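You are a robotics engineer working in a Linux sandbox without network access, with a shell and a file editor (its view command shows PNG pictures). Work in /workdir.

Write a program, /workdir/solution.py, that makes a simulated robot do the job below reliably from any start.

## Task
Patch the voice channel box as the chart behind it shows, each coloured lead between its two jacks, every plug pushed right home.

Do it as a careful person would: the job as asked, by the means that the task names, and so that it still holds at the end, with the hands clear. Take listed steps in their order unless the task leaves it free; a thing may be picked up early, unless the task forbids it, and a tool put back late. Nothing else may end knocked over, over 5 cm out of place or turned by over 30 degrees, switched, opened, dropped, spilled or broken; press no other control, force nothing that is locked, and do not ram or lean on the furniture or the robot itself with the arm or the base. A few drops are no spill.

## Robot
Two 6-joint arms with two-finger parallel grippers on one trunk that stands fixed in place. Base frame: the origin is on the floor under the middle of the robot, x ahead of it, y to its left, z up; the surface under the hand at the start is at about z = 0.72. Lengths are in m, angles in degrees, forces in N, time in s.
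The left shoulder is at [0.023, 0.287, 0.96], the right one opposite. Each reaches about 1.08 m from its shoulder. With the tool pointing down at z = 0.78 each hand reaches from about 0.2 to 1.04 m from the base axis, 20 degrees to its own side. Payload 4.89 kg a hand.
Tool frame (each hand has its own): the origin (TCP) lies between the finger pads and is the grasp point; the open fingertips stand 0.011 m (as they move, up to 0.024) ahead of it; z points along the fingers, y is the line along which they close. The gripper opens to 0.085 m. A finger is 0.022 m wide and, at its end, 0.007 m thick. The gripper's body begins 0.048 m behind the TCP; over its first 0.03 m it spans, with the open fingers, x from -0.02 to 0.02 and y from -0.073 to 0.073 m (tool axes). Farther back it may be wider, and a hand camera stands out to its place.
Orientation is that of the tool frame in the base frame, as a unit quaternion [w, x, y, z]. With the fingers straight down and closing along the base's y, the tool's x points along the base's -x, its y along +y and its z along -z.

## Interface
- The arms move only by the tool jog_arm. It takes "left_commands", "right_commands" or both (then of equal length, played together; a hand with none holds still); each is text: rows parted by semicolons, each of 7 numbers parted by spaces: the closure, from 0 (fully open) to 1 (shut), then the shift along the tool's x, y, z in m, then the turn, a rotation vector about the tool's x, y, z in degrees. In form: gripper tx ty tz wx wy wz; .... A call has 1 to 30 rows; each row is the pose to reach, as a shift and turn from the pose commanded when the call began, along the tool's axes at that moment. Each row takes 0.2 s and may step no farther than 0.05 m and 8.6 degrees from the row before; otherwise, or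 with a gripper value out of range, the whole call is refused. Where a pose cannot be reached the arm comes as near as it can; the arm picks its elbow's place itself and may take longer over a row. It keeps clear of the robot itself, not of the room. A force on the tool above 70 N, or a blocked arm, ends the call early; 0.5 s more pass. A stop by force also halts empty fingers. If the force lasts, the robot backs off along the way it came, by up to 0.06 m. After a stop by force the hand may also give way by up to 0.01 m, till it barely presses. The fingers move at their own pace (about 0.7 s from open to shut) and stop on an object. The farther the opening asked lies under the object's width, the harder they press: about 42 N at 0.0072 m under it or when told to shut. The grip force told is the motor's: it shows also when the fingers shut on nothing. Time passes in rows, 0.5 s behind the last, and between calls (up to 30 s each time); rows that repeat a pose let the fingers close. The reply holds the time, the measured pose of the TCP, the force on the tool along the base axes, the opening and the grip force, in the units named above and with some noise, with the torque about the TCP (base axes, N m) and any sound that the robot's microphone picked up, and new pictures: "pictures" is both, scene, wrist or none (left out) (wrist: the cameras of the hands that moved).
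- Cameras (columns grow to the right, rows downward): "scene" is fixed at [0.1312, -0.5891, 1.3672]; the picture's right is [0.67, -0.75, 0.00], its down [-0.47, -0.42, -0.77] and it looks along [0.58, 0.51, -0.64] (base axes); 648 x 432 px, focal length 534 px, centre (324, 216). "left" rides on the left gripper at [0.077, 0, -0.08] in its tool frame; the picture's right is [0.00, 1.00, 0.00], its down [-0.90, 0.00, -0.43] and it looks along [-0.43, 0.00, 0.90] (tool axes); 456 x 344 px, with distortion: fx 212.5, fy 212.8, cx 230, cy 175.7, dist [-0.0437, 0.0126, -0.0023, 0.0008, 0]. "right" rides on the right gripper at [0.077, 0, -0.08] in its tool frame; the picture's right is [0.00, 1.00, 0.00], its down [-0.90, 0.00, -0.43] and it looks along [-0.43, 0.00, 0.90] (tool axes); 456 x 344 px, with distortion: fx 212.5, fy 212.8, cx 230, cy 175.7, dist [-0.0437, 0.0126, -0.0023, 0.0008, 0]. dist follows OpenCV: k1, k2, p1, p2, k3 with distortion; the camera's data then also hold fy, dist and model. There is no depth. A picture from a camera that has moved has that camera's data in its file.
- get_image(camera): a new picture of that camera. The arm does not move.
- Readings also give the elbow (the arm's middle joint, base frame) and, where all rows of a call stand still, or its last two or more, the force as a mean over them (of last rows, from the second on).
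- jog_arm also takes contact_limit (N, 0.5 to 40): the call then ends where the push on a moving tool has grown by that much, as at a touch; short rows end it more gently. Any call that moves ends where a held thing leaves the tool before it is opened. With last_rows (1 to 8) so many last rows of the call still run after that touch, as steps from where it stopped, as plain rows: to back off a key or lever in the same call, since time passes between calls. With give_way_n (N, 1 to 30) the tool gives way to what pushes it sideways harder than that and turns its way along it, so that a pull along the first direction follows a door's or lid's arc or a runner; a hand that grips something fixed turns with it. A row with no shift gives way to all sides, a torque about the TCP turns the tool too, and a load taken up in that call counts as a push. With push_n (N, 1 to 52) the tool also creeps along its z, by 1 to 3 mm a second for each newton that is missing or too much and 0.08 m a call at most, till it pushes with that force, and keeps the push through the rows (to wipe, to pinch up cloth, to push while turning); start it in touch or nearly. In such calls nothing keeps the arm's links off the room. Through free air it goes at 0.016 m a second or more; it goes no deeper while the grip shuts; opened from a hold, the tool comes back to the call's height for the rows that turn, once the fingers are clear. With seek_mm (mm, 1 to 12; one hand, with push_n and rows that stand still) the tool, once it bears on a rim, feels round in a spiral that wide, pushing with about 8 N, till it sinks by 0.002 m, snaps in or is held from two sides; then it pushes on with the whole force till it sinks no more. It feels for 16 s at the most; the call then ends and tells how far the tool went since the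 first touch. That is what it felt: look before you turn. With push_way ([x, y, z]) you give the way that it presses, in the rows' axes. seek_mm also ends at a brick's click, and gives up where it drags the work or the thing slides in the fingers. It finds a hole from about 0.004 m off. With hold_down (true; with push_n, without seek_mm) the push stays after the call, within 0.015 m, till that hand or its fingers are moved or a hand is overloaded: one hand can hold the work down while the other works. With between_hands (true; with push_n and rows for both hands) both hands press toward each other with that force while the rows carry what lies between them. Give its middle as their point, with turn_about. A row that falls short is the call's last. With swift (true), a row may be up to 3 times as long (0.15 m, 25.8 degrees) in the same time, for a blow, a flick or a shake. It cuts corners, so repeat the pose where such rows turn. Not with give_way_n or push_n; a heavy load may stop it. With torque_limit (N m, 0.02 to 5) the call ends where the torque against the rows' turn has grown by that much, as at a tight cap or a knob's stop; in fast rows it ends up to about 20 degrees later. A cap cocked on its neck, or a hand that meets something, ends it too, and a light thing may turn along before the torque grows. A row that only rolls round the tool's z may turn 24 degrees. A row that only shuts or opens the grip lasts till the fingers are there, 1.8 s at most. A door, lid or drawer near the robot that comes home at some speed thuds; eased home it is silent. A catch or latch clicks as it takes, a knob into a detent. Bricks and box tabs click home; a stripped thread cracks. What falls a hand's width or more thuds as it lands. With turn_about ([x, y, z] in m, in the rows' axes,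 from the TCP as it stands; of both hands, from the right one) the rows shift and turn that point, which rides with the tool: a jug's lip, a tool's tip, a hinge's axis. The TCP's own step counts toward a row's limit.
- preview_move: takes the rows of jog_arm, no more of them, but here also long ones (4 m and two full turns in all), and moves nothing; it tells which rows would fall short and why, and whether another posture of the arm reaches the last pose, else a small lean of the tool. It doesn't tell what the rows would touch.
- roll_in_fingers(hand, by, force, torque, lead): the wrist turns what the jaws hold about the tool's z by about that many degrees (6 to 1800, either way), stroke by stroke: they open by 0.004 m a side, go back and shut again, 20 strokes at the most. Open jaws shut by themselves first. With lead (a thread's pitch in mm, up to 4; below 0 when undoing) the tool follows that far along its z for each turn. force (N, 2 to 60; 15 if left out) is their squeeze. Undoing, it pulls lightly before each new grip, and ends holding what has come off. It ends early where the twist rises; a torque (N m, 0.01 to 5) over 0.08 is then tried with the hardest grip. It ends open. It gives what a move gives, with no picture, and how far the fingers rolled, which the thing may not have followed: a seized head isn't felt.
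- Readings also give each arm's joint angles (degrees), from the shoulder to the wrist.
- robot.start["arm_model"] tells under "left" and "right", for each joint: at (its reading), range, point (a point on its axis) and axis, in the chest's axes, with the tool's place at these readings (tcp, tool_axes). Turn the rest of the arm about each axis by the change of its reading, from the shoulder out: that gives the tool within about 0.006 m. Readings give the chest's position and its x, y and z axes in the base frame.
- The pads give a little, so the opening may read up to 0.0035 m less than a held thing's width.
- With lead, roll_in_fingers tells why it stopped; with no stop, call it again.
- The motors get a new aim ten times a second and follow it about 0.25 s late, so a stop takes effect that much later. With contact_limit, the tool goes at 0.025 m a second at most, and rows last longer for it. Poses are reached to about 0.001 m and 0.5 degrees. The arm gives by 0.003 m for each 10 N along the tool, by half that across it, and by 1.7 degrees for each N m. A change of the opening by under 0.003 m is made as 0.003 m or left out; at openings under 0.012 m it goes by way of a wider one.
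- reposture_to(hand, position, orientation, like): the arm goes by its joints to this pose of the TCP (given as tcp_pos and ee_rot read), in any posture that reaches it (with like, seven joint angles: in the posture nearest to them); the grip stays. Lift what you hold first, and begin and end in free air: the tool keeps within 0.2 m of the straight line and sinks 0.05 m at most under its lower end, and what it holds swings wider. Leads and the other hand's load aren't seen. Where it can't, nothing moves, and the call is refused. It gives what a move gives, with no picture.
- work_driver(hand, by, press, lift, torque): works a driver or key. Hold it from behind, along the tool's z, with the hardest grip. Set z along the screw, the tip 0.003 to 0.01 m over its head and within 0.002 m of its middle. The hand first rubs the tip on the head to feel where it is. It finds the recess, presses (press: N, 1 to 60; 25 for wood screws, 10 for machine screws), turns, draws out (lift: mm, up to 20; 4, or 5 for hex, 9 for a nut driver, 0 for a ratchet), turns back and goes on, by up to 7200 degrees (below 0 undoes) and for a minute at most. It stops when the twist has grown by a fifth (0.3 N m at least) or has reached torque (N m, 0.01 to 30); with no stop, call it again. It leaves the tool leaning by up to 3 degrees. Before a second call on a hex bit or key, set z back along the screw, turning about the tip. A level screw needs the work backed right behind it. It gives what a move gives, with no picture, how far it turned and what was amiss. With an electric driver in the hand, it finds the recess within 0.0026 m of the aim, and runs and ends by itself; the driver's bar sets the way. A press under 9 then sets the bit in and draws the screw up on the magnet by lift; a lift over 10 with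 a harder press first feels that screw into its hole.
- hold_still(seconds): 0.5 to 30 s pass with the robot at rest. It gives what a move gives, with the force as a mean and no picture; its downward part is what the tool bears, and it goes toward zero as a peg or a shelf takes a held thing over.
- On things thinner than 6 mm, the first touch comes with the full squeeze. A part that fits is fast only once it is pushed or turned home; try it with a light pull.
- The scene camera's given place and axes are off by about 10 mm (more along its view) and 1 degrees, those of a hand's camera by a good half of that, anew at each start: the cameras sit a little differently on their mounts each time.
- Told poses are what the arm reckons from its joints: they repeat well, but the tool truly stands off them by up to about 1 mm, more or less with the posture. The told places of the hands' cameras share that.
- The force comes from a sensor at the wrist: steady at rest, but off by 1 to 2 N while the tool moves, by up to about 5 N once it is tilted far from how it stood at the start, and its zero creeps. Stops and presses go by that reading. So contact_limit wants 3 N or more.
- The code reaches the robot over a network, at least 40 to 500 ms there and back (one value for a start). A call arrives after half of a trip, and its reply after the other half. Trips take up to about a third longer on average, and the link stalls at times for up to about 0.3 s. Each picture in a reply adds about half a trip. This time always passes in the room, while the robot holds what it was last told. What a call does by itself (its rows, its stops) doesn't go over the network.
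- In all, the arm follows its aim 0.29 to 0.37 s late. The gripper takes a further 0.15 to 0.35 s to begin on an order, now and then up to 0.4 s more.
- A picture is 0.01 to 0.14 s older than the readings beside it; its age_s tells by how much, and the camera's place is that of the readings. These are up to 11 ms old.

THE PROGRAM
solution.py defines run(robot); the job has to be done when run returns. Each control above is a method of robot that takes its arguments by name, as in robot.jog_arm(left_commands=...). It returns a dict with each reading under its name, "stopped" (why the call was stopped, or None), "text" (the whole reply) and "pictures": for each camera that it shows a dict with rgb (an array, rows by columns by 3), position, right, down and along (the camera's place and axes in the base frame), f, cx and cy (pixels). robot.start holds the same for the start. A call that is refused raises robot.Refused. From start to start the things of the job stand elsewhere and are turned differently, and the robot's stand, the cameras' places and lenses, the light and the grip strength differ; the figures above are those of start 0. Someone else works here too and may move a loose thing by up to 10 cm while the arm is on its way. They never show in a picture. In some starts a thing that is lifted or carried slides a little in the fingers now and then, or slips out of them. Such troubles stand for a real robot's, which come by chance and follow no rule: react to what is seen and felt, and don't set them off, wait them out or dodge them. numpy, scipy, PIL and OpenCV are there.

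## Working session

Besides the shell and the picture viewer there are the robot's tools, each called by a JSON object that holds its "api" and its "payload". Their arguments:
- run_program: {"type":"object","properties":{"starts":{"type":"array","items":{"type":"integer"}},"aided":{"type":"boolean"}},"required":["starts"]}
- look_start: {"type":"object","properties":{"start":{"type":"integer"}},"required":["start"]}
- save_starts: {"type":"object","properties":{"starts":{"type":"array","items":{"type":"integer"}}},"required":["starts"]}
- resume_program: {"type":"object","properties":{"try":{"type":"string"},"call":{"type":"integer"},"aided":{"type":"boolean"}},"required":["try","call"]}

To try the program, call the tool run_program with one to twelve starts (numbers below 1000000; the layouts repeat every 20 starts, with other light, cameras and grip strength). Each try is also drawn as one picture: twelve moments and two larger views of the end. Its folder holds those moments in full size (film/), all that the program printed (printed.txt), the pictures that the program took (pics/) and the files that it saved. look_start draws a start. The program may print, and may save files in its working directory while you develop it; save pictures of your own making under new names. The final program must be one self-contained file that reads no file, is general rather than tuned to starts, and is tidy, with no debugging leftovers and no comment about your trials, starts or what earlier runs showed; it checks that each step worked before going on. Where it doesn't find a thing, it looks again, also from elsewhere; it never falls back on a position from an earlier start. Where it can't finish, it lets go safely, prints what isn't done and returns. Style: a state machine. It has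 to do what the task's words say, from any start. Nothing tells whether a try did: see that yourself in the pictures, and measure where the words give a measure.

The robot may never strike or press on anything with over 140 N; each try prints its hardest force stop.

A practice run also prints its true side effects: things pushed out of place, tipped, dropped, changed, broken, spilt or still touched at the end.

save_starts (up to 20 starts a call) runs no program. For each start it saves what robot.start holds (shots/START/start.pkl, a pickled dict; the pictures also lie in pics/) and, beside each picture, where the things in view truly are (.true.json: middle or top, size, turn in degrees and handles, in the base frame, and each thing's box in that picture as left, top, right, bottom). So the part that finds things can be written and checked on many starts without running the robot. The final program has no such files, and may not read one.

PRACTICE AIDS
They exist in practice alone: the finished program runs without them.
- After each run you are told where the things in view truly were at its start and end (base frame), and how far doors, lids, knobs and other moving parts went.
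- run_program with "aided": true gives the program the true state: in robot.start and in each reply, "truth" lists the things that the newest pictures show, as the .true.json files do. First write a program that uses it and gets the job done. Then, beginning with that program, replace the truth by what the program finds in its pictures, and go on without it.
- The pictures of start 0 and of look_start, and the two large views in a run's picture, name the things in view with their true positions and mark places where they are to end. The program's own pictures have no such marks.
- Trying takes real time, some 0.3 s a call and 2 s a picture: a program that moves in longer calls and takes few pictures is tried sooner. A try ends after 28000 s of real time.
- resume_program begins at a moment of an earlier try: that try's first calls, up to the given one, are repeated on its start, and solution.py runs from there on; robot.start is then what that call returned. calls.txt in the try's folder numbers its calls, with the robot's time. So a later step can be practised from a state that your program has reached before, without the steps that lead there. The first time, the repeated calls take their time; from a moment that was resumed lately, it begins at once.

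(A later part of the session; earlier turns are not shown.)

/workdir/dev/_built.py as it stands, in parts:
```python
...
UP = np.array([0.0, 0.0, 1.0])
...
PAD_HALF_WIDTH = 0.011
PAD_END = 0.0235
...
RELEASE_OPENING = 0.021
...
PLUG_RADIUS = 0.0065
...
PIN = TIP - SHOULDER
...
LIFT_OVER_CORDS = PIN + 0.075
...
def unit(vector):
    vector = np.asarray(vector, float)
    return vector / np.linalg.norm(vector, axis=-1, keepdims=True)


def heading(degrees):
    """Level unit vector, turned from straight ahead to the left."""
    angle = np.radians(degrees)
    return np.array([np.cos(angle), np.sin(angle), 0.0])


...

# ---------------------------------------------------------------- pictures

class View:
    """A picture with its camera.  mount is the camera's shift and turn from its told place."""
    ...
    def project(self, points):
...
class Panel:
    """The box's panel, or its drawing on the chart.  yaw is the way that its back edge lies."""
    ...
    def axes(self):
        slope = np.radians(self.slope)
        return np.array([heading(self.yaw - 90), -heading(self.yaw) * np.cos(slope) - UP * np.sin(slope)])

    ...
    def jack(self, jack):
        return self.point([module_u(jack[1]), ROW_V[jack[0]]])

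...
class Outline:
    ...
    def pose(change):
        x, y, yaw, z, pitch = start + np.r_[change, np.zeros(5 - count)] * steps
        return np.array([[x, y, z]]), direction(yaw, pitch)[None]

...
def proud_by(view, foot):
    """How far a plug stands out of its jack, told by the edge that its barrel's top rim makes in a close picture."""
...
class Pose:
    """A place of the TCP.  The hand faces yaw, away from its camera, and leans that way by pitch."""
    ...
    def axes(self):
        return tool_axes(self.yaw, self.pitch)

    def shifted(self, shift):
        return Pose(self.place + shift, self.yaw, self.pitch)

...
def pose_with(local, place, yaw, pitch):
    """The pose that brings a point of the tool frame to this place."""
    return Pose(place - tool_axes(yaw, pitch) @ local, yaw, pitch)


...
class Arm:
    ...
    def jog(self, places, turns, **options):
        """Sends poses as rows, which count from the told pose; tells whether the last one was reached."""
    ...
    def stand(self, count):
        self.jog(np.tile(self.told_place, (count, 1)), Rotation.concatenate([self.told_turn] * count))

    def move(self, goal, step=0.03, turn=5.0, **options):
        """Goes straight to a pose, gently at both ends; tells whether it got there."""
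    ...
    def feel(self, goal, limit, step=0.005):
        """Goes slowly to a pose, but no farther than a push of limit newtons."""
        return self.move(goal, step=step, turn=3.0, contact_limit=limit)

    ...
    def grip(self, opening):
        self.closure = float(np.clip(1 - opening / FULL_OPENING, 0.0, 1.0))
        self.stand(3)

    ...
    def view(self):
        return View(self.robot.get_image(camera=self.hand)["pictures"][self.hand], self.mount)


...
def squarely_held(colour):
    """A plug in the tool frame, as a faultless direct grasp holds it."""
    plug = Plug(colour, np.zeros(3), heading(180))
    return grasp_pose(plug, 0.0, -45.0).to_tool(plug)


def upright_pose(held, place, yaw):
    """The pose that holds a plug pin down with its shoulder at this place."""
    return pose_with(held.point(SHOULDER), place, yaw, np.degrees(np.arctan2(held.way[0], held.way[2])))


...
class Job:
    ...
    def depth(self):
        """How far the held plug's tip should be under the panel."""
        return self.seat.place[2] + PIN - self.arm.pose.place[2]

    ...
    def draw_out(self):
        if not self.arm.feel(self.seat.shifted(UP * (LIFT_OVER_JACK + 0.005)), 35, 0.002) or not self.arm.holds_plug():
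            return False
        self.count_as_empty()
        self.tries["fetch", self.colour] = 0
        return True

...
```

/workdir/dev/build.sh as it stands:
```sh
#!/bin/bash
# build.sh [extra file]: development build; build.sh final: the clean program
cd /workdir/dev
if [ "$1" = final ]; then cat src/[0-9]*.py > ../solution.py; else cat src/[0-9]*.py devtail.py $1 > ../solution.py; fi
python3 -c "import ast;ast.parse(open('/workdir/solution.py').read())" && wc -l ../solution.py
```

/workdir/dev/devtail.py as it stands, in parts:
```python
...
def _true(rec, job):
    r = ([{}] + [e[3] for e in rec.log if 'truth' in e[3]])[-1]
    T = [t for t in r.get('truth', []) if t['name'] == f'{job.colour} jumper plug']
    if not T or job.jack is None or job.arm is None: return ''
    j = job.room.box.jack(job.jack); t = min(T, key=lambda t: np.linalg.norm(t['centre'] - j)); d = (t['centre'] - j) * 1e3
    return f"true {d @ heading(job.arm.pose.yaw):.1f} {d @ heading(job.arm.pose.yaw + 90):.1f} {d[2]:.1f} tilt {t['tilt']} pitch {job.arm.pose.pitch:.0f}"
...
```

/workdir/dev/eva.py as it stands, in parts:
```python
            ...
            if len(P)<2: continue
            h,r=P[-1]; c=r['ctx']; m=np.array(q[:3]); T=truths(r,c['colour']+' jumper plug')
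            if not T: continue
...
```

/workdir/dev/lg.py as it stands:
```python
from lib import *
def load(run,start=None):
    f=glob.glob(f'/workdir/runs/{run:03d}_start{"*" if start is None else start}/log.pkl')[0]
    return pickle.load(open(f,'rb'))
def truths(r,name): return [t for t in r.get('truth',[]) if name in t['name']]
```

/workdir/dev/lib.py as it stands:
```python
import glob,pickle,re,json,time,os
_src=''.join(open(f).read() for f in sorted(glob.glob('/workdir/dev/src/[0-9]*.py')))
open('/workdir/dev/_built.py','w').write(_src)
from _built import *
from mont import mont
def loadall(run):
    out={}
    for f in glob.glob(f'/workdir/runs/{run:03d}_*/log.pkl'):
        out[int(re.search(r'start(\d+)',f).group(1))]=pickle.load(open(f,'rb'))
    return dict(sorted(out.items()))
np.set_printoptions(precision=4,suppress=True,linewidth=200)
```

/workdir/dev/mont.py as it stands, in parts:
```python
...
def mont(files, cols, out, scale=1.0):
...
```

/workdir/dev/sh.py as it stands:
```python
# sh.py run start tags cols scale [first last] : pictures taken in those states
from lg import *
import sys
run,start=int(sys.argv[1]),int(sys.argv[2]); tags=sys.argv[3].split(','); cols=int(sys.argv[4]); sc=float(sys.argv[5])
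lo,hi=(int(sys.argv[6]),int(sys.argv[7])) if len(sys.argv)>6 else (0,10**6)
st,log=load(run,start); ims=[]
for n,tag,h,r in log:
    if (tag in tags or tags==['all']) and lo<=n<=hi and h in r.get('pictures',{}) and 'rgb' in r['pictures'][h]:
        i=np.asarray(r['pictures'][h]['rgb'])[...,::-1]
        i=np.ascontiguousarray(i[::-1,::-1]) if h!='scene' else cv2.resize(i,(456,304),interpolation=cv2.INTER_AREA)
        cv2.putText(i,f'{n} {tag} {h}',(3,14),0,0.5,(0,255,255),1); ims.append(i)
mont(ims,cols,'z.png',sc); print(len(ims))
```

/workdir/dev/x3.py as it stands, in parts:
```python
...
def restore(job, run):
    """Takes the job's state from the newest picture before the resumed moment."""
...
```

```bash
cd /workdir/dev && python3 sh.py 38 16 push,inspect,check_box 5 0.8 246 660
```

```text
31
```

View /workdir/dev/z.png

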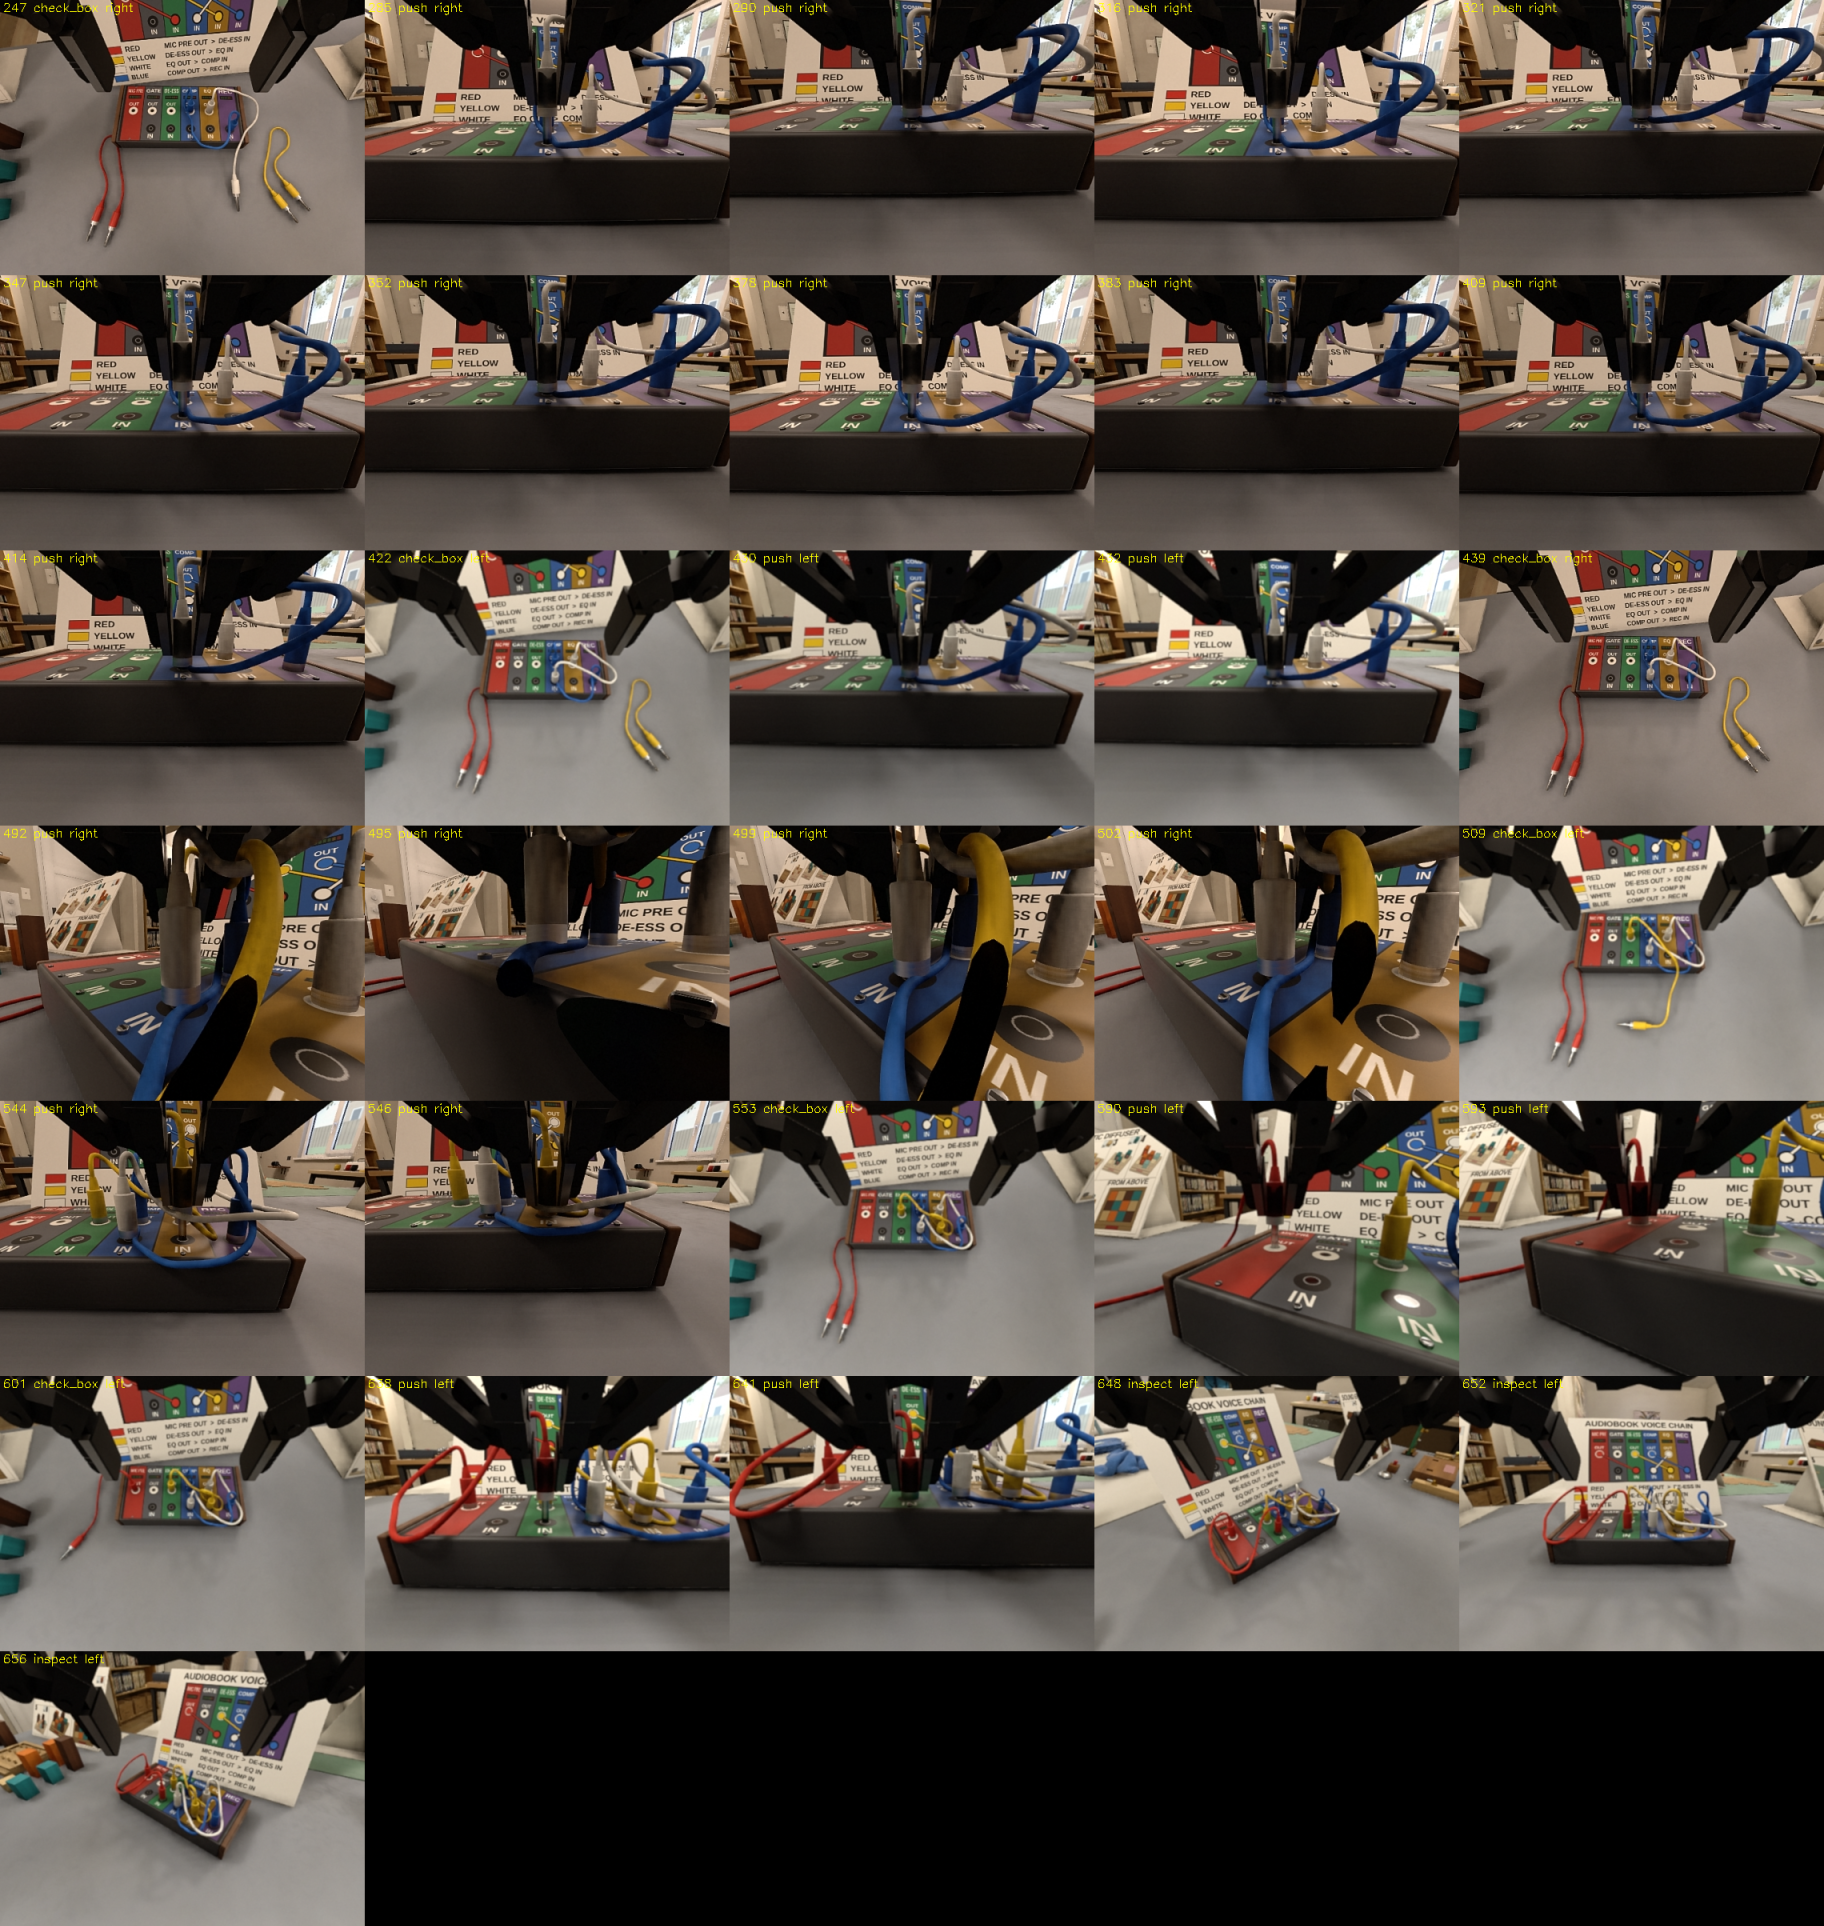

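```bash
cd /workdir/dev && cat > t10.py <<'EOF'
from lg import *
st,log=load(38,16)
for col,lo,hi,jk in (('white',428,500,('IN',3)),('yellow',543,600,('IN',4))):
    box=Panel(*[r['ctx']['box'] for n,tag,h,r in log if 'ctx' in r and n>lo][0]); out=[]
    for n,tag,h,r in log:
        T=truths(r,col+' jumper plug')
        if lo<=n<=hi and T:
            t=min(T,key=lambda t:np.linalg.norm(t['centre']-box.jack(jk)))
            if np.linalg.norm(t['centre']-box.jack(jk))<0.02: out.append(f"{n}{tag[:3]}@{r['clock']:.0f}:{(t['centre'][2]-.772)*1e3:.0f}")
    print(col,*out[:16])
ims=[]
for run,s in ((38,10),(38,19),(38,16),(38,14)):
    st,log=load(run,s)
    for k,(n,tag,h,r) in enumerate(log):
        if tag=='push' and 'ctx' in r and log[k-1][1]=='push':
            c=r['ctx']; v=View(r['pictures'][h],c['arms'][h][3]); j=Panel(*c['box']).jack(c['jack']); p=proud_by(v,j)
            if p>0.0004:
                q=v.project(j+UP*0.024); im=cv2.getRectSubPix(np.clip(255*(v.rgb[...,::-1]/255)**0.6,0,255).astype(np.uint8),(70,120),(float(q[0]),float(q[1])))
                im=cv2.resize(im,None,fx=3,fy=3,interpolation=cv2.INTER_CUBIC)
                toward=unit((v.place-j)*[1,1,0])
                for z,colr in ((0.032,(0,255,0)),(0.032+p,(0,0,255)),(0,(0,255,0))):
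                    a=(v.project(j+UP*z+toward*PLUG_RADIUS)-q+[35,60])*3; cv2.line(im,(0,int(a[1])),(30,int(a[1])),colr,1)
                im=np.ascontiguousarray(im[::-1,::-1]); cv2.putText(im,f'{s}/{n} {p*1e3:.1f}',(3,14),0,0.5,(0,255,255),1); ims.append(im)
mont(ims,8,'z.png',1)
EOF
python3 t10.py
```

```text
Traceback (most recent call last):
  File "/workdir/dev/t10.py", line 9, in <module>
    if np.linalg.norm(t['centre']-box.jack(jk))<0.02: out.append(f"{n}{tag[:3]}@{r['clock']:.0f}:{(t['centre'][2]-.772)*1e3:.0f}")
                                                                                 ~^^^^^^^^^
KeyError: 'clock'
```

View /workdir/dev/z.png

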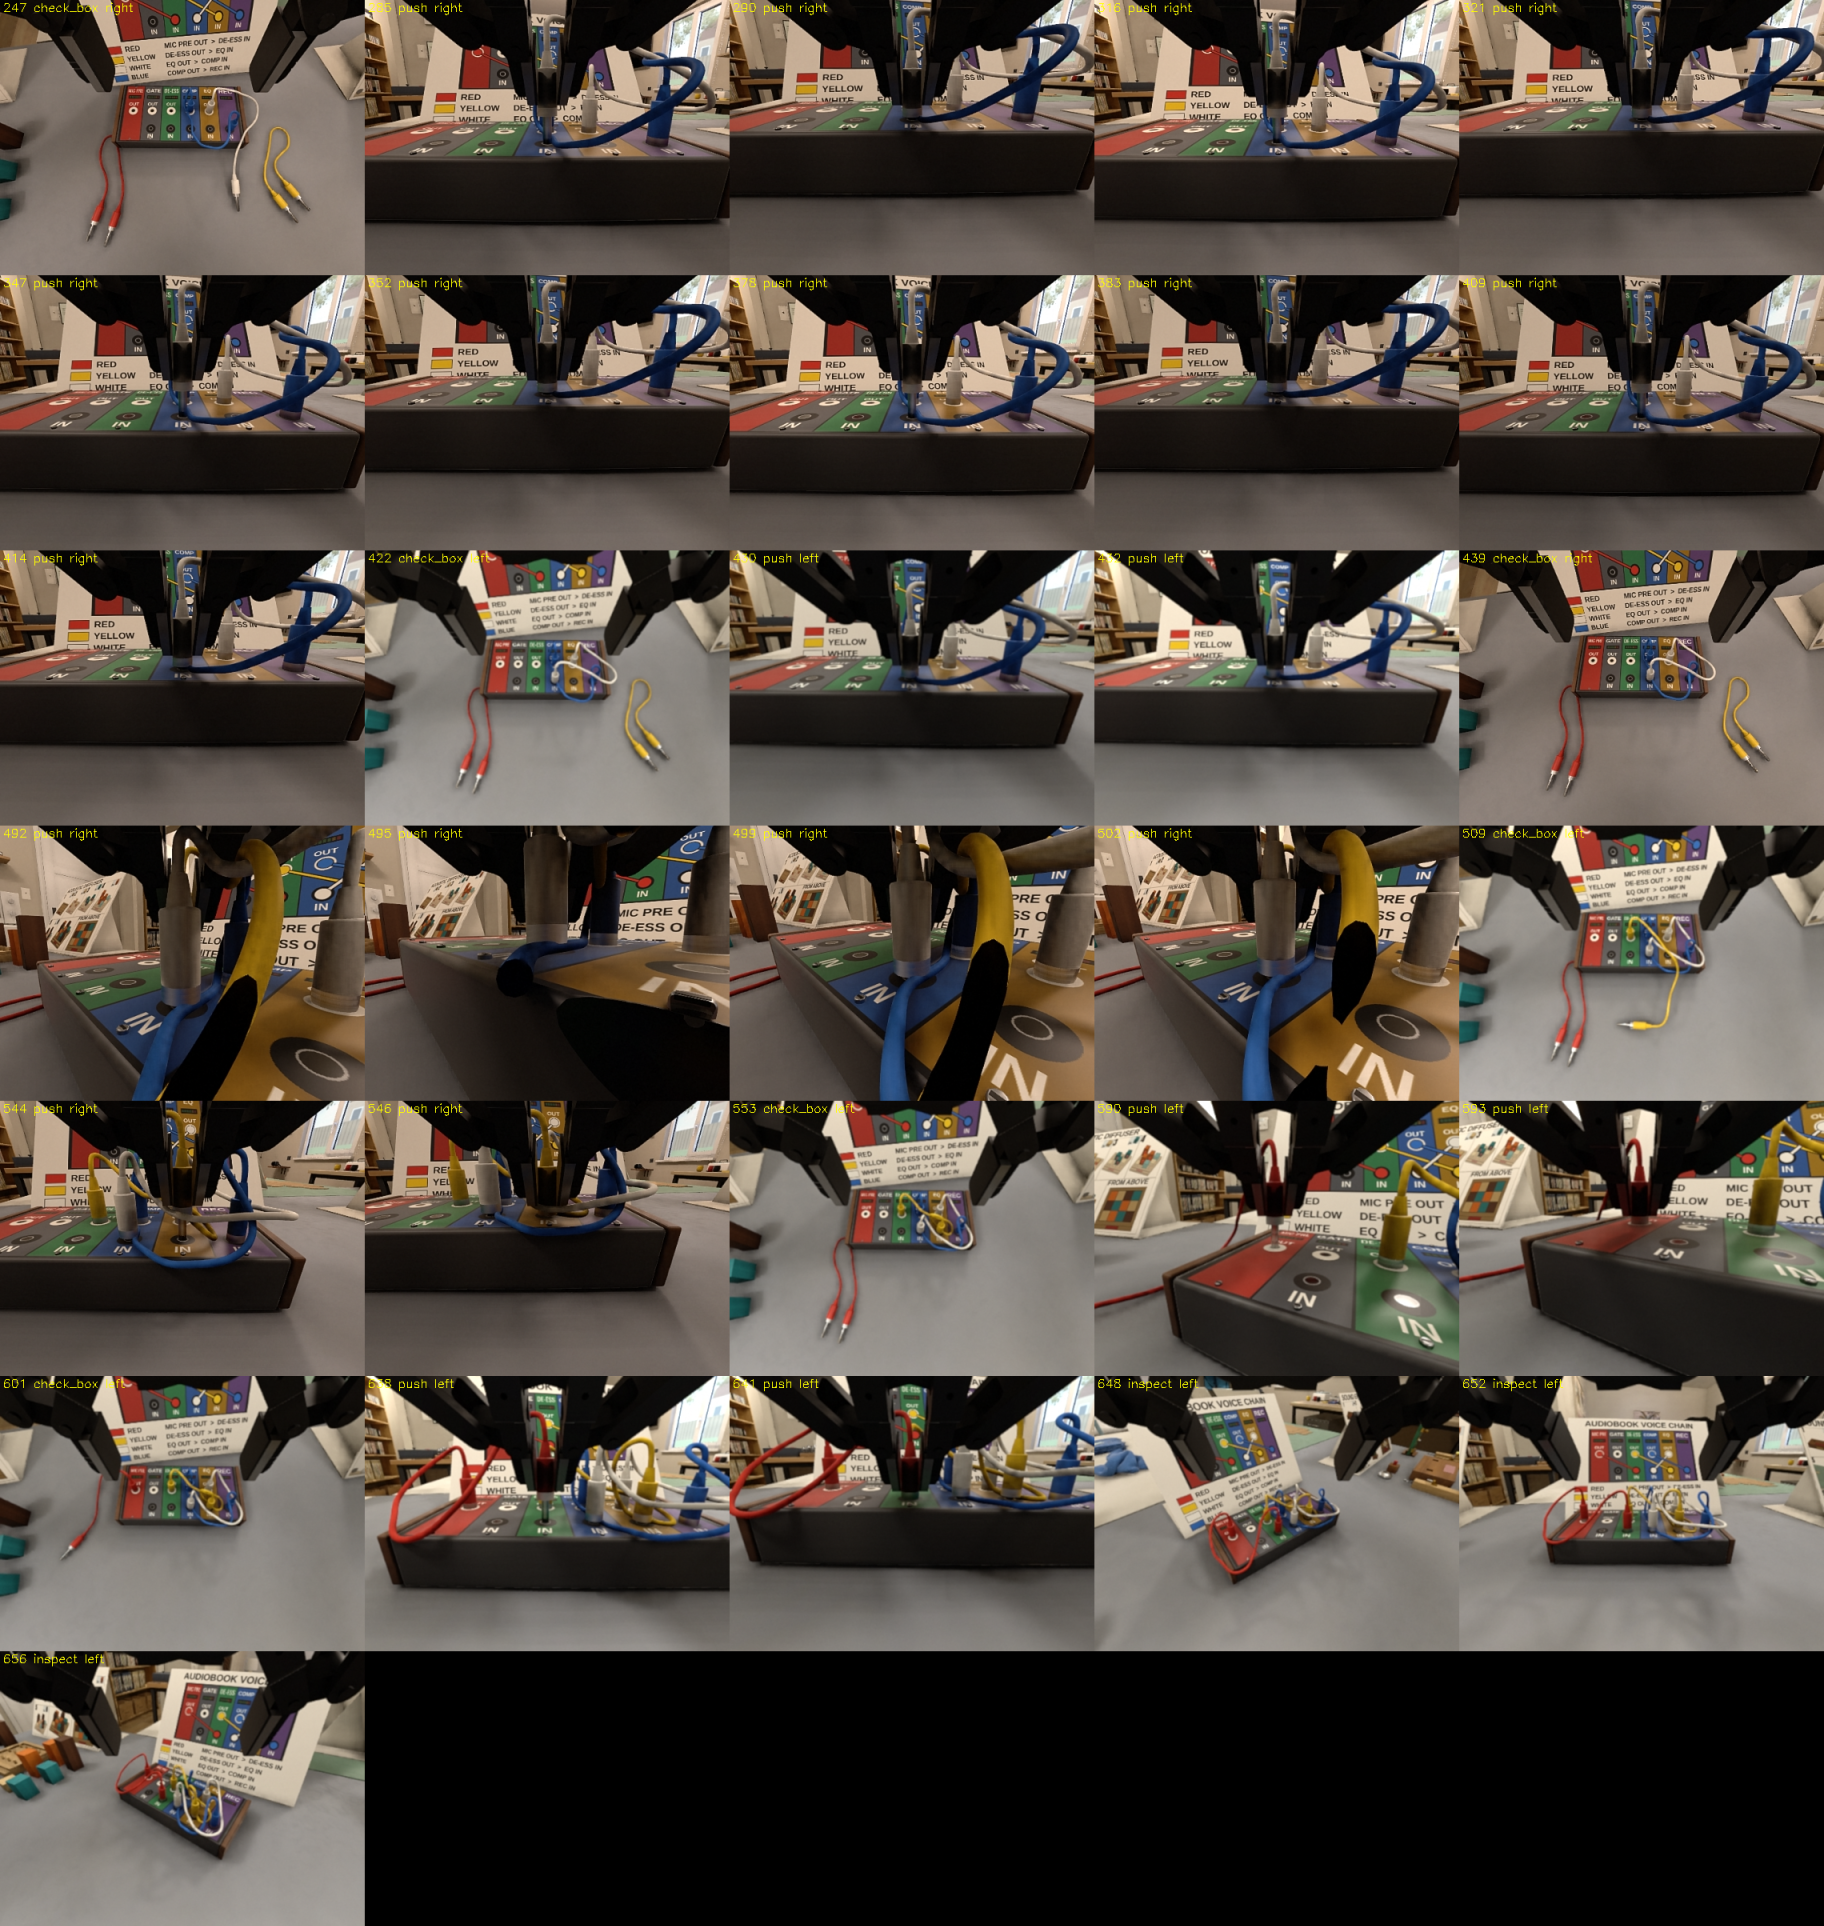

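```bash
cd /workdir/dev && sed -i "s/@{r\['clock'\]:.0f}//" t10.py && rm z.png && python3 t10.py
```

```text
white 428rea:3 429gri:3 430pus:3 431pus:1 432pus:1 433rel:1 434rel:1 435rel:1 436rel:1 437che:1 438che:1 439che:1 440loc:1 441loc:1 442loc:1 443loc:1
yellow 545pus:1 546pus:1 547rel:3 548rel:3 549rel:3 550rel:3 551che:3 552che:3 553che:3 554loc:3 555loc:3 556loc:3 557loc:3 558loc:3 559loc:3 560loc:3
```

View /workdir/dev/z.png

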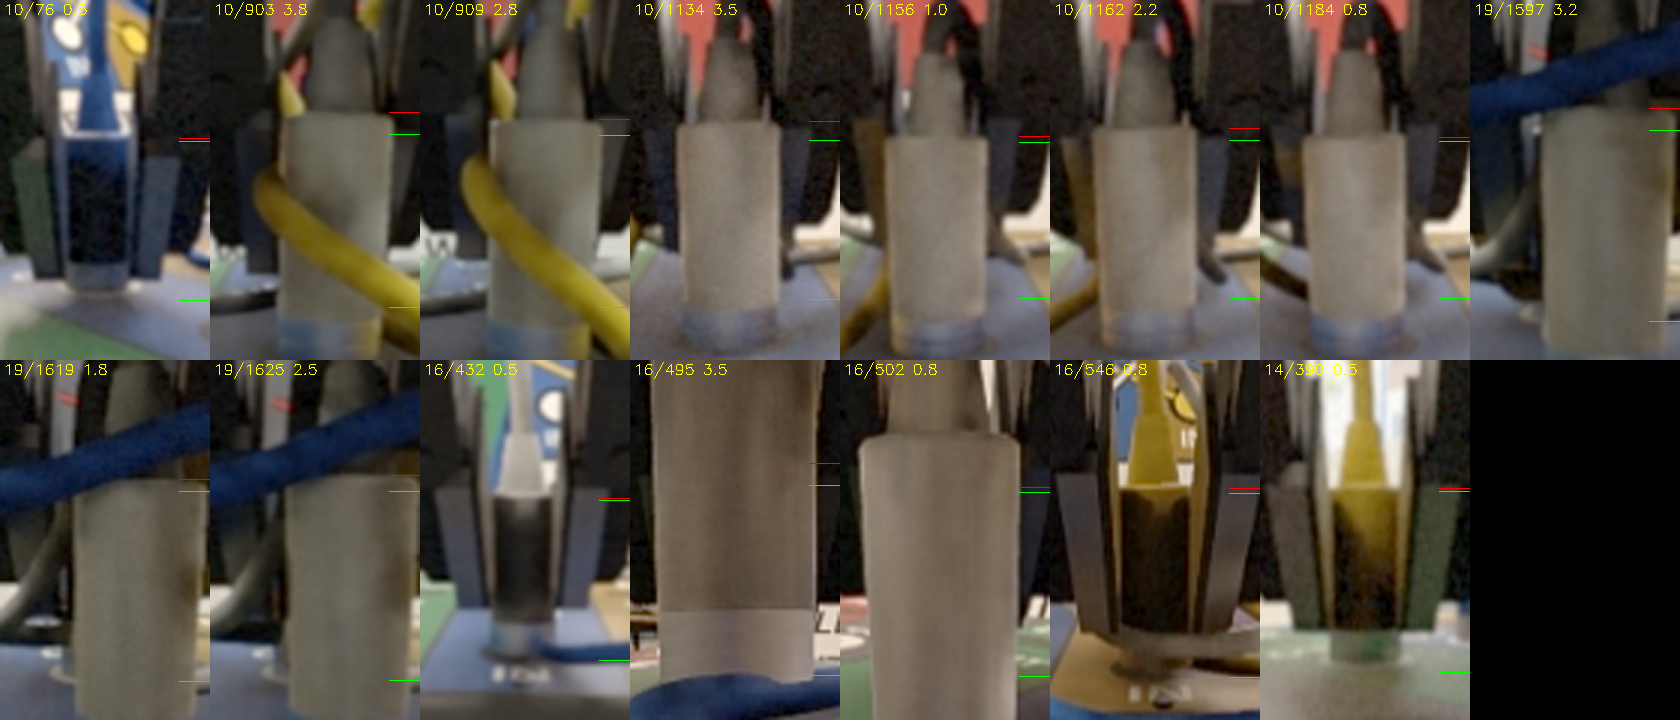

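```bash
cd /workdir/dev && sed -n 287,292p ../runs/038_start16/calls.txt | cut -c1-150; cat resume.py - > x3.py <<'EOF'
def tz(job):
    return _true(job.arm.robot, job)
def twist(job, amp, force, cycles=2):
    arm = job.arm; foot = job.room.box.jack(job.jack)
    base = Pose(arm.told_place, job.seat.yaw, job.seat.pitch)
    local = (foot - base.place) @ base.axes()
    poses = [pose_with(local, foot, base.yaw + amp * np.sin(a), base.pitch) for a in np.linspace(0, 2 * np.pi, 29)[1:]]
    for _ in range(cycles):
        shift = UP * (arm.told_place[2] - base.place[2])
        arm.jog(np.array([p.place + shift for p in poses]), Rotation.from_matrix([p.axes() for p in poses]), push_n=force, push_way=list(map(float, -UP @ base.axes())))
        arm.told_place = np.r_[base.place[:2], arm.pose.place[2]]
        print('twist', amp, force, tz(job), 'z', arm.pose.place[2], 'F', round(arm.force, 1), arm.heard, (arm.stopped or '')[:40])
def dev_first(job):
    restore(job, 38); arm = job.arm
    job.held = squarely_held(job.colour); job.seat = upright_pose(job.held, job.room.box.jack(job.jack), job.seat.yaw)
    print(tz(job), arm.pose.place, job.seat.place)
    arm.view()
    for amp, f in ((30, 6), (30, 12), (30, 18)):
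        twist(job, amp, f); arm.view()
    return None
EOF
./build.sh x3.py
```

```text
287 778.2 s jog_arm
288 780.2 s jog_arm
289 782.0 s jog_arm
290 782.1 s get_image
291 785.0 s jog_arm
292 787.2 s jog_arm
1734 ../solution.py
```

{"api": "resume_program", "payload": {"try": "038_start16", "call": 289, "aided": true}}

```text
start 16: the program ran to its end; ended at 823 s after 10 calls; force stops 0; side effects: jumper white b is still touched; picture: runs/039_start16/film.png
truly, at the start (base frame, m): red jumper lead middle [0.686, 0.248, 0.723]; red jumper plug middle [0.569, 0.25, 0.727], turned -115.0 degrees; red jumper plug middle [0.584, 0.283, 0.727], turned -115.0 degrees; yellow jumper lead middle [0.65, -0.114, 0.723]; yellow jumper plug middle [0.542, -0.089, 0.727], turned -66.0 degrees; yellow jumper plug middle [0.557, -0.122, 0.727], turned -66.0 degrees; white jumper lead middle [0.832, 0.446, 0.723]; white jumper plug middle [0.738, 0.378, 0.727], turned -63.0 degrees; white jumper plug middle [0.721, 0.41, 0.727], turned -63.0 degrees; blue jumper lead middle [0.84, -0.129, 0.723]; blue jumper plug middle [0.741, -0.095, 0.727], turned -91.0 degrees; blue jumper plug middle [0.741, -0.131, 0.727], turned -91.0 degrees; low diffuser block middle [0.635, 0.475, 0.747], turned -87.0 degrees; hinge post middle [0.501, -0.427, 0.741], turned -90.0 degrees; low diffuser block middle [0.71, 0.475, 0.747], turned -88.0 degrees; short diffuser block middle [0.635, 0.55, 0.735], turned -94.0 degrees
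truly, at the end (base frame, m): red jumper lead middle [0.686, 0.248, 0.723]; red jumper plug middle [0.569, 0.25, 0.727], turned -115.0 degrees; red jumper plug middle [0.584, 0.283, 0.727], turned -115.0 degrees; yellow jumper lead middle [0.65, -0.114, 0.723]; yellow jumper plug middle [0.542, -0.089, 0.727], turned -66.0 degrees; yellow jumper plug middle [0.557, -0.122, 0.727], turned -66.0 degrees; white jumper lead middle [0.73, 0.002, 0.814]; white jumper plug middle [0.759, 0.022, 0.772], turned -125.0 degrees; white jumper plug middle [0.725, 0.07, 0.774], turned 79.0 degrees; blue jumper lead middle [0.721, 0.043, 0.798]; blue jumper plug middle [0.71, -0.011, 0.772], turned -85.0 degrees; blue jumper plug middle [0.766, 0.062, 0.772], turned 24.0 degrees; voice channel box middle [0.768, 0.083, 0.743], turned -100.0 degrees; voice chain chart middle [0.986, 0.036, 0.853], turned -92.0 degrees; low diffuser block middle [0.71, 0.475, 0.747], turned -88.0 degrees; tall diffuser block middle [0.785, 0.475, 0.772], turned -94.0 degrees
 [0.7045 0.0747 0.8008] [0.7054 0.0745 0.7958]
twist 30 6 true 0.7 -0.9 9.6 tilt 1 pitch 45 z 0.8016 F 4.2  
twist 30 6 true 0.7 -0.9 9.6 tilt 1 pitch 45 z 0.8016 F 5.1  
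twist 30 12 true 0.7 -0.9 9.6 tilt 1 pitch 46 z 0.8011 F 9.2  
twist 30 12 true 0.7 -0.9 9.6 tilt 1 pitch 46 z 0.8009 F 8.7  
twist 30 18 true 0.7 -0.9 8.6 tilt 1 pitch 46 z 0.7993 F 16.5  
twist 30 18 true 0.7 -0.9 8.6 tilt 1 pitch 46 z 0.7984 F 16.0  
proud r[-45, -45] y[-45, -45] w[0, 2] home 3 t 823
```

```bash
cd /workdir/dev && cat resume.py - > x3.py <<'EOF'
def tz(job):
    return _true(job.arm.robot, job)
def push(job):
    arm = job.arm; arm.heard = ''
    arm.feel(job.seat.shifted(UP * 0.005), 8); arm.grip(0.0)
    arm.feel(replace(job.seat, place=arm.told_place - UP * 0.012), 24, 0.002)
    f = arm.force
    arm.move(replace(job.seat, place=arm.pose.place + UP * 0.001)); arm.grip(RELEASE_OPENING); v = arm.view()
    print(' push', tz(job), round(f), arm.heard, proud_by(v, job.room.box.jack(job.jack)))
def stroke(job, turn, way):
    arm = job.arm; foot = job.room.box.jack(job.jack)
    job.seat = upright_pose(job.held, foot, job.room.box.yaw + turn)
    arm.feel(job.seat.shifted(UP * 0.005), 8)
    corner = np.array([PAD_HALF_WIDTH, 0, PAD_END])
    down = pose_with(corner, foot, job.seat.yaw, 45.0)
    arm.grip(0.017)
    arm.feel(down.shifted(UP * 0.005), 5); arm.feel(down.shifted(-UP * 0.002), 3, 0.001)
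    z = arm.pose.place[2] - down.place[2]; arm.view()
    skim = down.shifted(UP * (min(z, 0.001) + 0.0005)); arm.move(skim)
    arm.feel(skim.shifted(heading(job.seat.yaw) * way), 5, 0.002)
    print('stroke', turn, way, 'touch', round(z * 1e3, 1), 'went', np.round((arm.pose.place - skim.place) * 1e3), arm.force); arm.view()
    arm.move(arm.pose.shifted(UP * 0.008)); arm.grip(RELEASE_OPENING)
def dev_first(job):
    restore(job, 38); arm = job.arm
    job.held = squarely_held(job.colour); job.seat = upright_pose(job.held, job.room.box.jack(job.jack), job.seat.yaw)
    arm.grip(RELEASE_OPENING)
    for turn, way in ((35, -0.028), (-35, 0.02), (0, -0.028)):
        stroke(job, turn, way); push(job)
    return None
EOF
./build.sh x3.py
```

```text
1743 ../solution.py
```

{"api": "resume_program", "payload": {"try": "038_start16", "call": 289, "aided": true}}

```text
start 16: the program ran to its end; ended at 868 s after 49 calls; force stops 0; side effects: none; picture: runs/040_start16/film.png
truly, at the start (base frame, m): red jumper lead middle [0.686, 0.248, 0.723]; red jumper plug middle [0.569, 0.25, 0.727], turned -115.0 degrees; red jumper plug middle [0.584, 0.283, 0.727], turned -115.0 degrees; yellow jumper lead middle [0.65, -0.114, 0.723]; yellow jumper plug middle [0.542, -0.089, 0.727], turned -66.0 degrees; yellow jumper plug middle [0.557, -0.122, 0.727], turned -66.0 degrees; white jumper lead middle [0.832, 0.446, 0.723]; white jumper plug middle [0.738, 0.378, 0.727], turned -63.0 degrees; white jumper plug middle [0.721, 0.41, 0.727], turned -63.0 degrees; blue jumper lead middle [0.84, -0.129, 0.723]; blue jumper plug middle [0.741, -0.095, 0.727], turned -91.0 degrees; blue jumper plug middle [0.741, -0.131, 0.727], turned -91.0 degrees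; low diffuser block middle [0.635, 0.475, 0.747], turned -87.0 degrees; hinge post middle [0.501, -0.427, 0.741], turned -90.0 degrees; low diffuser block middle [0.71, 0.475, 0.747], turned -88.0 degrees; short diffuser block middle [0.635, 0.55, 0.735], turned -94.0 degrees
truly, at the end (base frame, m): red jumper lead middle [0.686, 0.248, 0.723]; red jumper plug middle [0.569, 0.25, 0.727], turned -115.0 degrees; red jumper plug middle [0.584, 0.283, 0.727], turned -115.0 degrees; yellow jumper lead middle [0.65, -0.114, 0.723]; white jumper lead middle [0.733, 0.001, 0.815]; white jumper plug middle [0.759, 0.022, 0.772], turned -125.0 degrees; white jumper plug middle [0.725, 0.07, 0.775], turned 76.0 degrees; blue jumper lead middle [0.721, 0.044, 0.798]; blue jumper plug middle [0.71, -0.011, 0.772], turned -85.0 degrees; blue jumper plug middle [0.766, 0.062, 0.772], turned 24.0 degrees; voice channel box middle [0.768, 0.083, 0.743], turned -100.0 degrees; voice chain chart middle [0.986, 0.036, 0.853], turned -92.0 degrees; low diffuser block middle [0.71, 0.475, 0.747], turned -88.0 degrees; tall diffuser block middle [0.785, 0.475, 0.772], turned -94.0 degrees; low diffuser block middle [0.635, 0.475, 0.747], turned -87.0 degrees; short diffuser block middle [0.635, 0.55, 0.735], turned -94.0 degrees
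stroke 35 -0.028 touch 2.2 went [-25. -11.   0.] 1.6155494421403511
 push true 0.1 -1.1 9.6 tilt 0 pitch 45 20  0.0025
stroke -35 0.02 touch 3.7 went [ 3. -3. -1.] 1.3601470508735443
 push true 1.1 -0.3 9.6 tilt 1 pitch 45 22  0.0025
stroke 0 -0.028 touch 1.0 went [-27.   5.  -1.] 1.0770329614269007
 push true 0.7 -0.9 9.6 tilt 1 pitch 45 19  0.0025
proud r[-45, -45] w[0, 3] home 3 t 867
```

```bash
cd /workdir/dev && rm -f z.png; python3 sh.py 40 16 all 3 1.1
```

```text
9
```

View /workdir/dev/z.png

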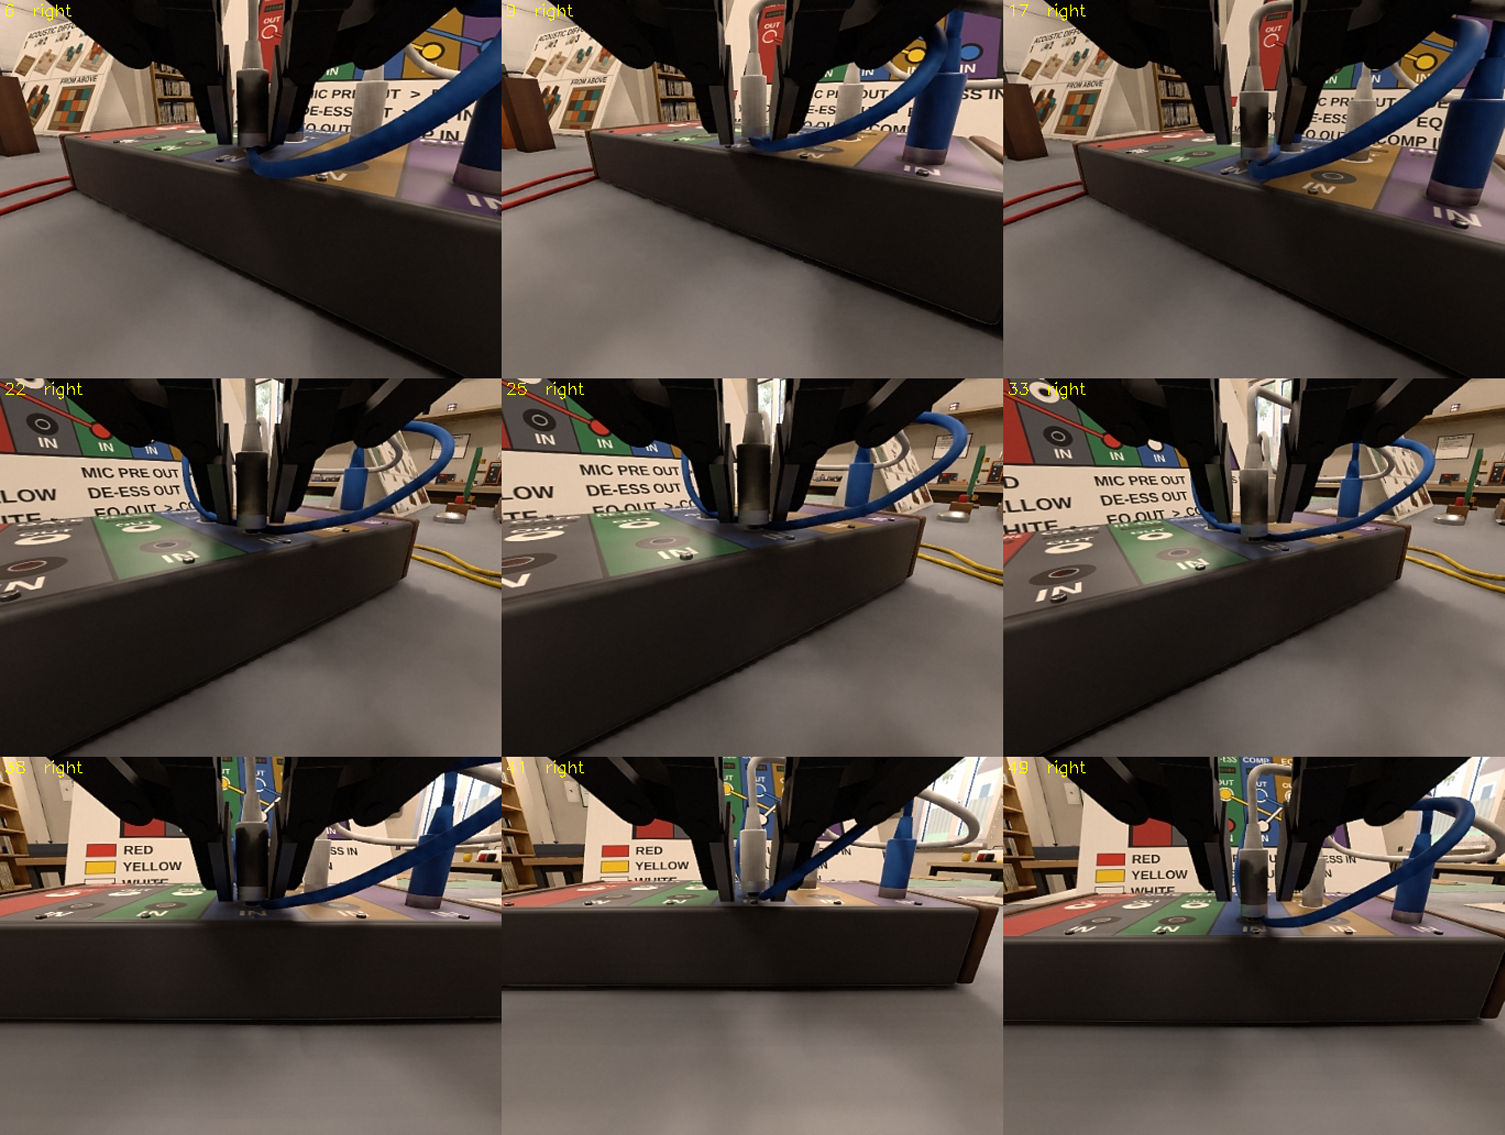

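```bash
cd /workdir/dev && cat resume.py - > x3.py <<'EOF'
def top(job):
    arm = job.arm; here = Pose(arm.pose.place, arm.pose.yaw, arm.pose.pitch)
    arm.feel(job.seat.shifted(UP * LIFT_OVER_CORDS), 8); arm.view()
def dev_first(job):
    restore(job, 38); arm = job.arm
    job.held = squarely_held(job.colour); job.seat = upright_pose(job.held, job.room.box.jack(job.jack), job.seat.yaw)
    job.draw_out(); top(job)
    box = job.room.box
    for turn, length in ((-135, 0.12), (90, 0.12), (180, 0.12), (135, 0.12)):
        way = heading(box.yaw + turn)
        start = job.seat.shifted(-way * 0.010)
        arm.feel(start.shifted(UP * (PIN + 0.008)), 8); arm.feel(start.shifted(UP * (PIN - 0.008)), 4, 0.001)
        skim = Pose(arm.pose.place + UP * 0.001, job.seat.yaw, job.seat.pitch); arm.move(skim)
        arm.feel(skim.shifted(way * length), 3.5, 0.003); arm.view()
        print(turn, 'touch', round(job.depth() * 1e3, 1), 'went', np.round((arm.pose.place - skim.place) * 1e3), round(arm.force, 1))
        arm.stand(5); arm.move(skim, 0.008); top(job)
    return None
EOF
./build.sh x3.py
```

```text
1731 ../solution.py
```

{"api": "resume_program", "payload": {"try": "038_start16", "call": 289, "aided": true}}

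```text
start 16: the program ran to its end; ended at 875 s after 40 calls; force stops 0; side effects: jumper white b is still touched; picture: runs/041_start16/film.png
truly, at the start (base frame, m): red jumper lead middle [0.686, 0.248, 0.723]; red jumper plug middle [0.569, 0.25, 0.727], turned -115.0 degrees; red jumper plug middle [0.584, 0.283, 0.727], turned -115.0 degrees; yellow jumper lead middle [0.65, -0.114, 0.723]; yellow jumper plug middle [0.542, -0.089, 0.727], turned -66.0 degrees; yellow jumper plug middle [0.557, -0.122, 0.727], turned -66.0 degrees; white jumper lead middle [0.832, 0.446, 0.723]; white jumper plug middle [0.738, 0.378, 0.727], turned -63.0 degrees; white jumper plug middle [0.721, 0.41, 0.727], turned -63.0 degrees; blue jumper lead middle [0.84, -0.129, 0.723]; blue jumper plug middle [0.741, -0.095, 0.727], turned -91.0 degrees; blue jumper plug middle [0.741, -0.131, 0.727], turned -91.0 degrees; low diffuser block middle [0.635, 0.475, 0.747], turned -87.0 degrees; hinge post middle [0.501, -0.427, 0.741], turned -90.0 degrees; low diffuser block middle [0.71, 0.475, 0.747], turned -88.0 degrees; short diffuser block middle [0.635, 0.55, 0.735], turned -94.0 degrees
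truly, at the end (base frame, m): red jumper lead middle [0.686, 0.248, 0.723]; red jumper plug middle [0.569, 0.25, 0.727], turned -115.0 degrees; red jumper plug middle [0.584, 0.283, 0.727], turned -115.0 degrees; yellow jumper lead middle [0.65, -0.114, 0.723]; yellow jumper plug middle [0.542, -0.089, 0.727], turned -66.0 degrees; yellow jumper plug middle [0.557, -0.122, 0.727], turned -66.0 degrees; white jumper lead middle [0.73, 0.017, 0.85]; white jumper plug middle [0.759, 0.022, 0.772], turned -125.0 degrees; white jumper plug middle [0.724, 0.07, 0.873], turned 79.0 degrees; blue jumper lead middle [0.722, 0.045, 0.8]; blue jumper plug middle [0.71, -0.011, 0.772], turned -85.0 degrees; blue jumper plug middle [0.766, 0.062, 0.772], turned 24.0 degrees; voice channel box middle [0.768, 0.083, 0.743], turned -100.0 degrees; voice chain chart middle [0.986, 0.036, 0.853], turned -92.0 degrees; tall diffuser block middle [0.785, 0.475, 0.772], turned -94.0 degrees; low diffuser block middle [0.71, 0.475, 0.747], turned -88.0 degrees
-135 touch -4.7 went [-13.  -8.   1.] 1.9
90 touch -4.9 went [1. 6. 2.] 4.0
180 touch -3.2 went [-118.   21.   -0.] 1.1
135 touch -5.4 went [-2.  4.  2.] 3.1
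proud r[-45, -45] w[0, 101] home 3 t 875
```

```bash
cd /workdir/dev && rm -f z.png; python3 sh.py 41 16 all 3 1.1
```

```text
9
```

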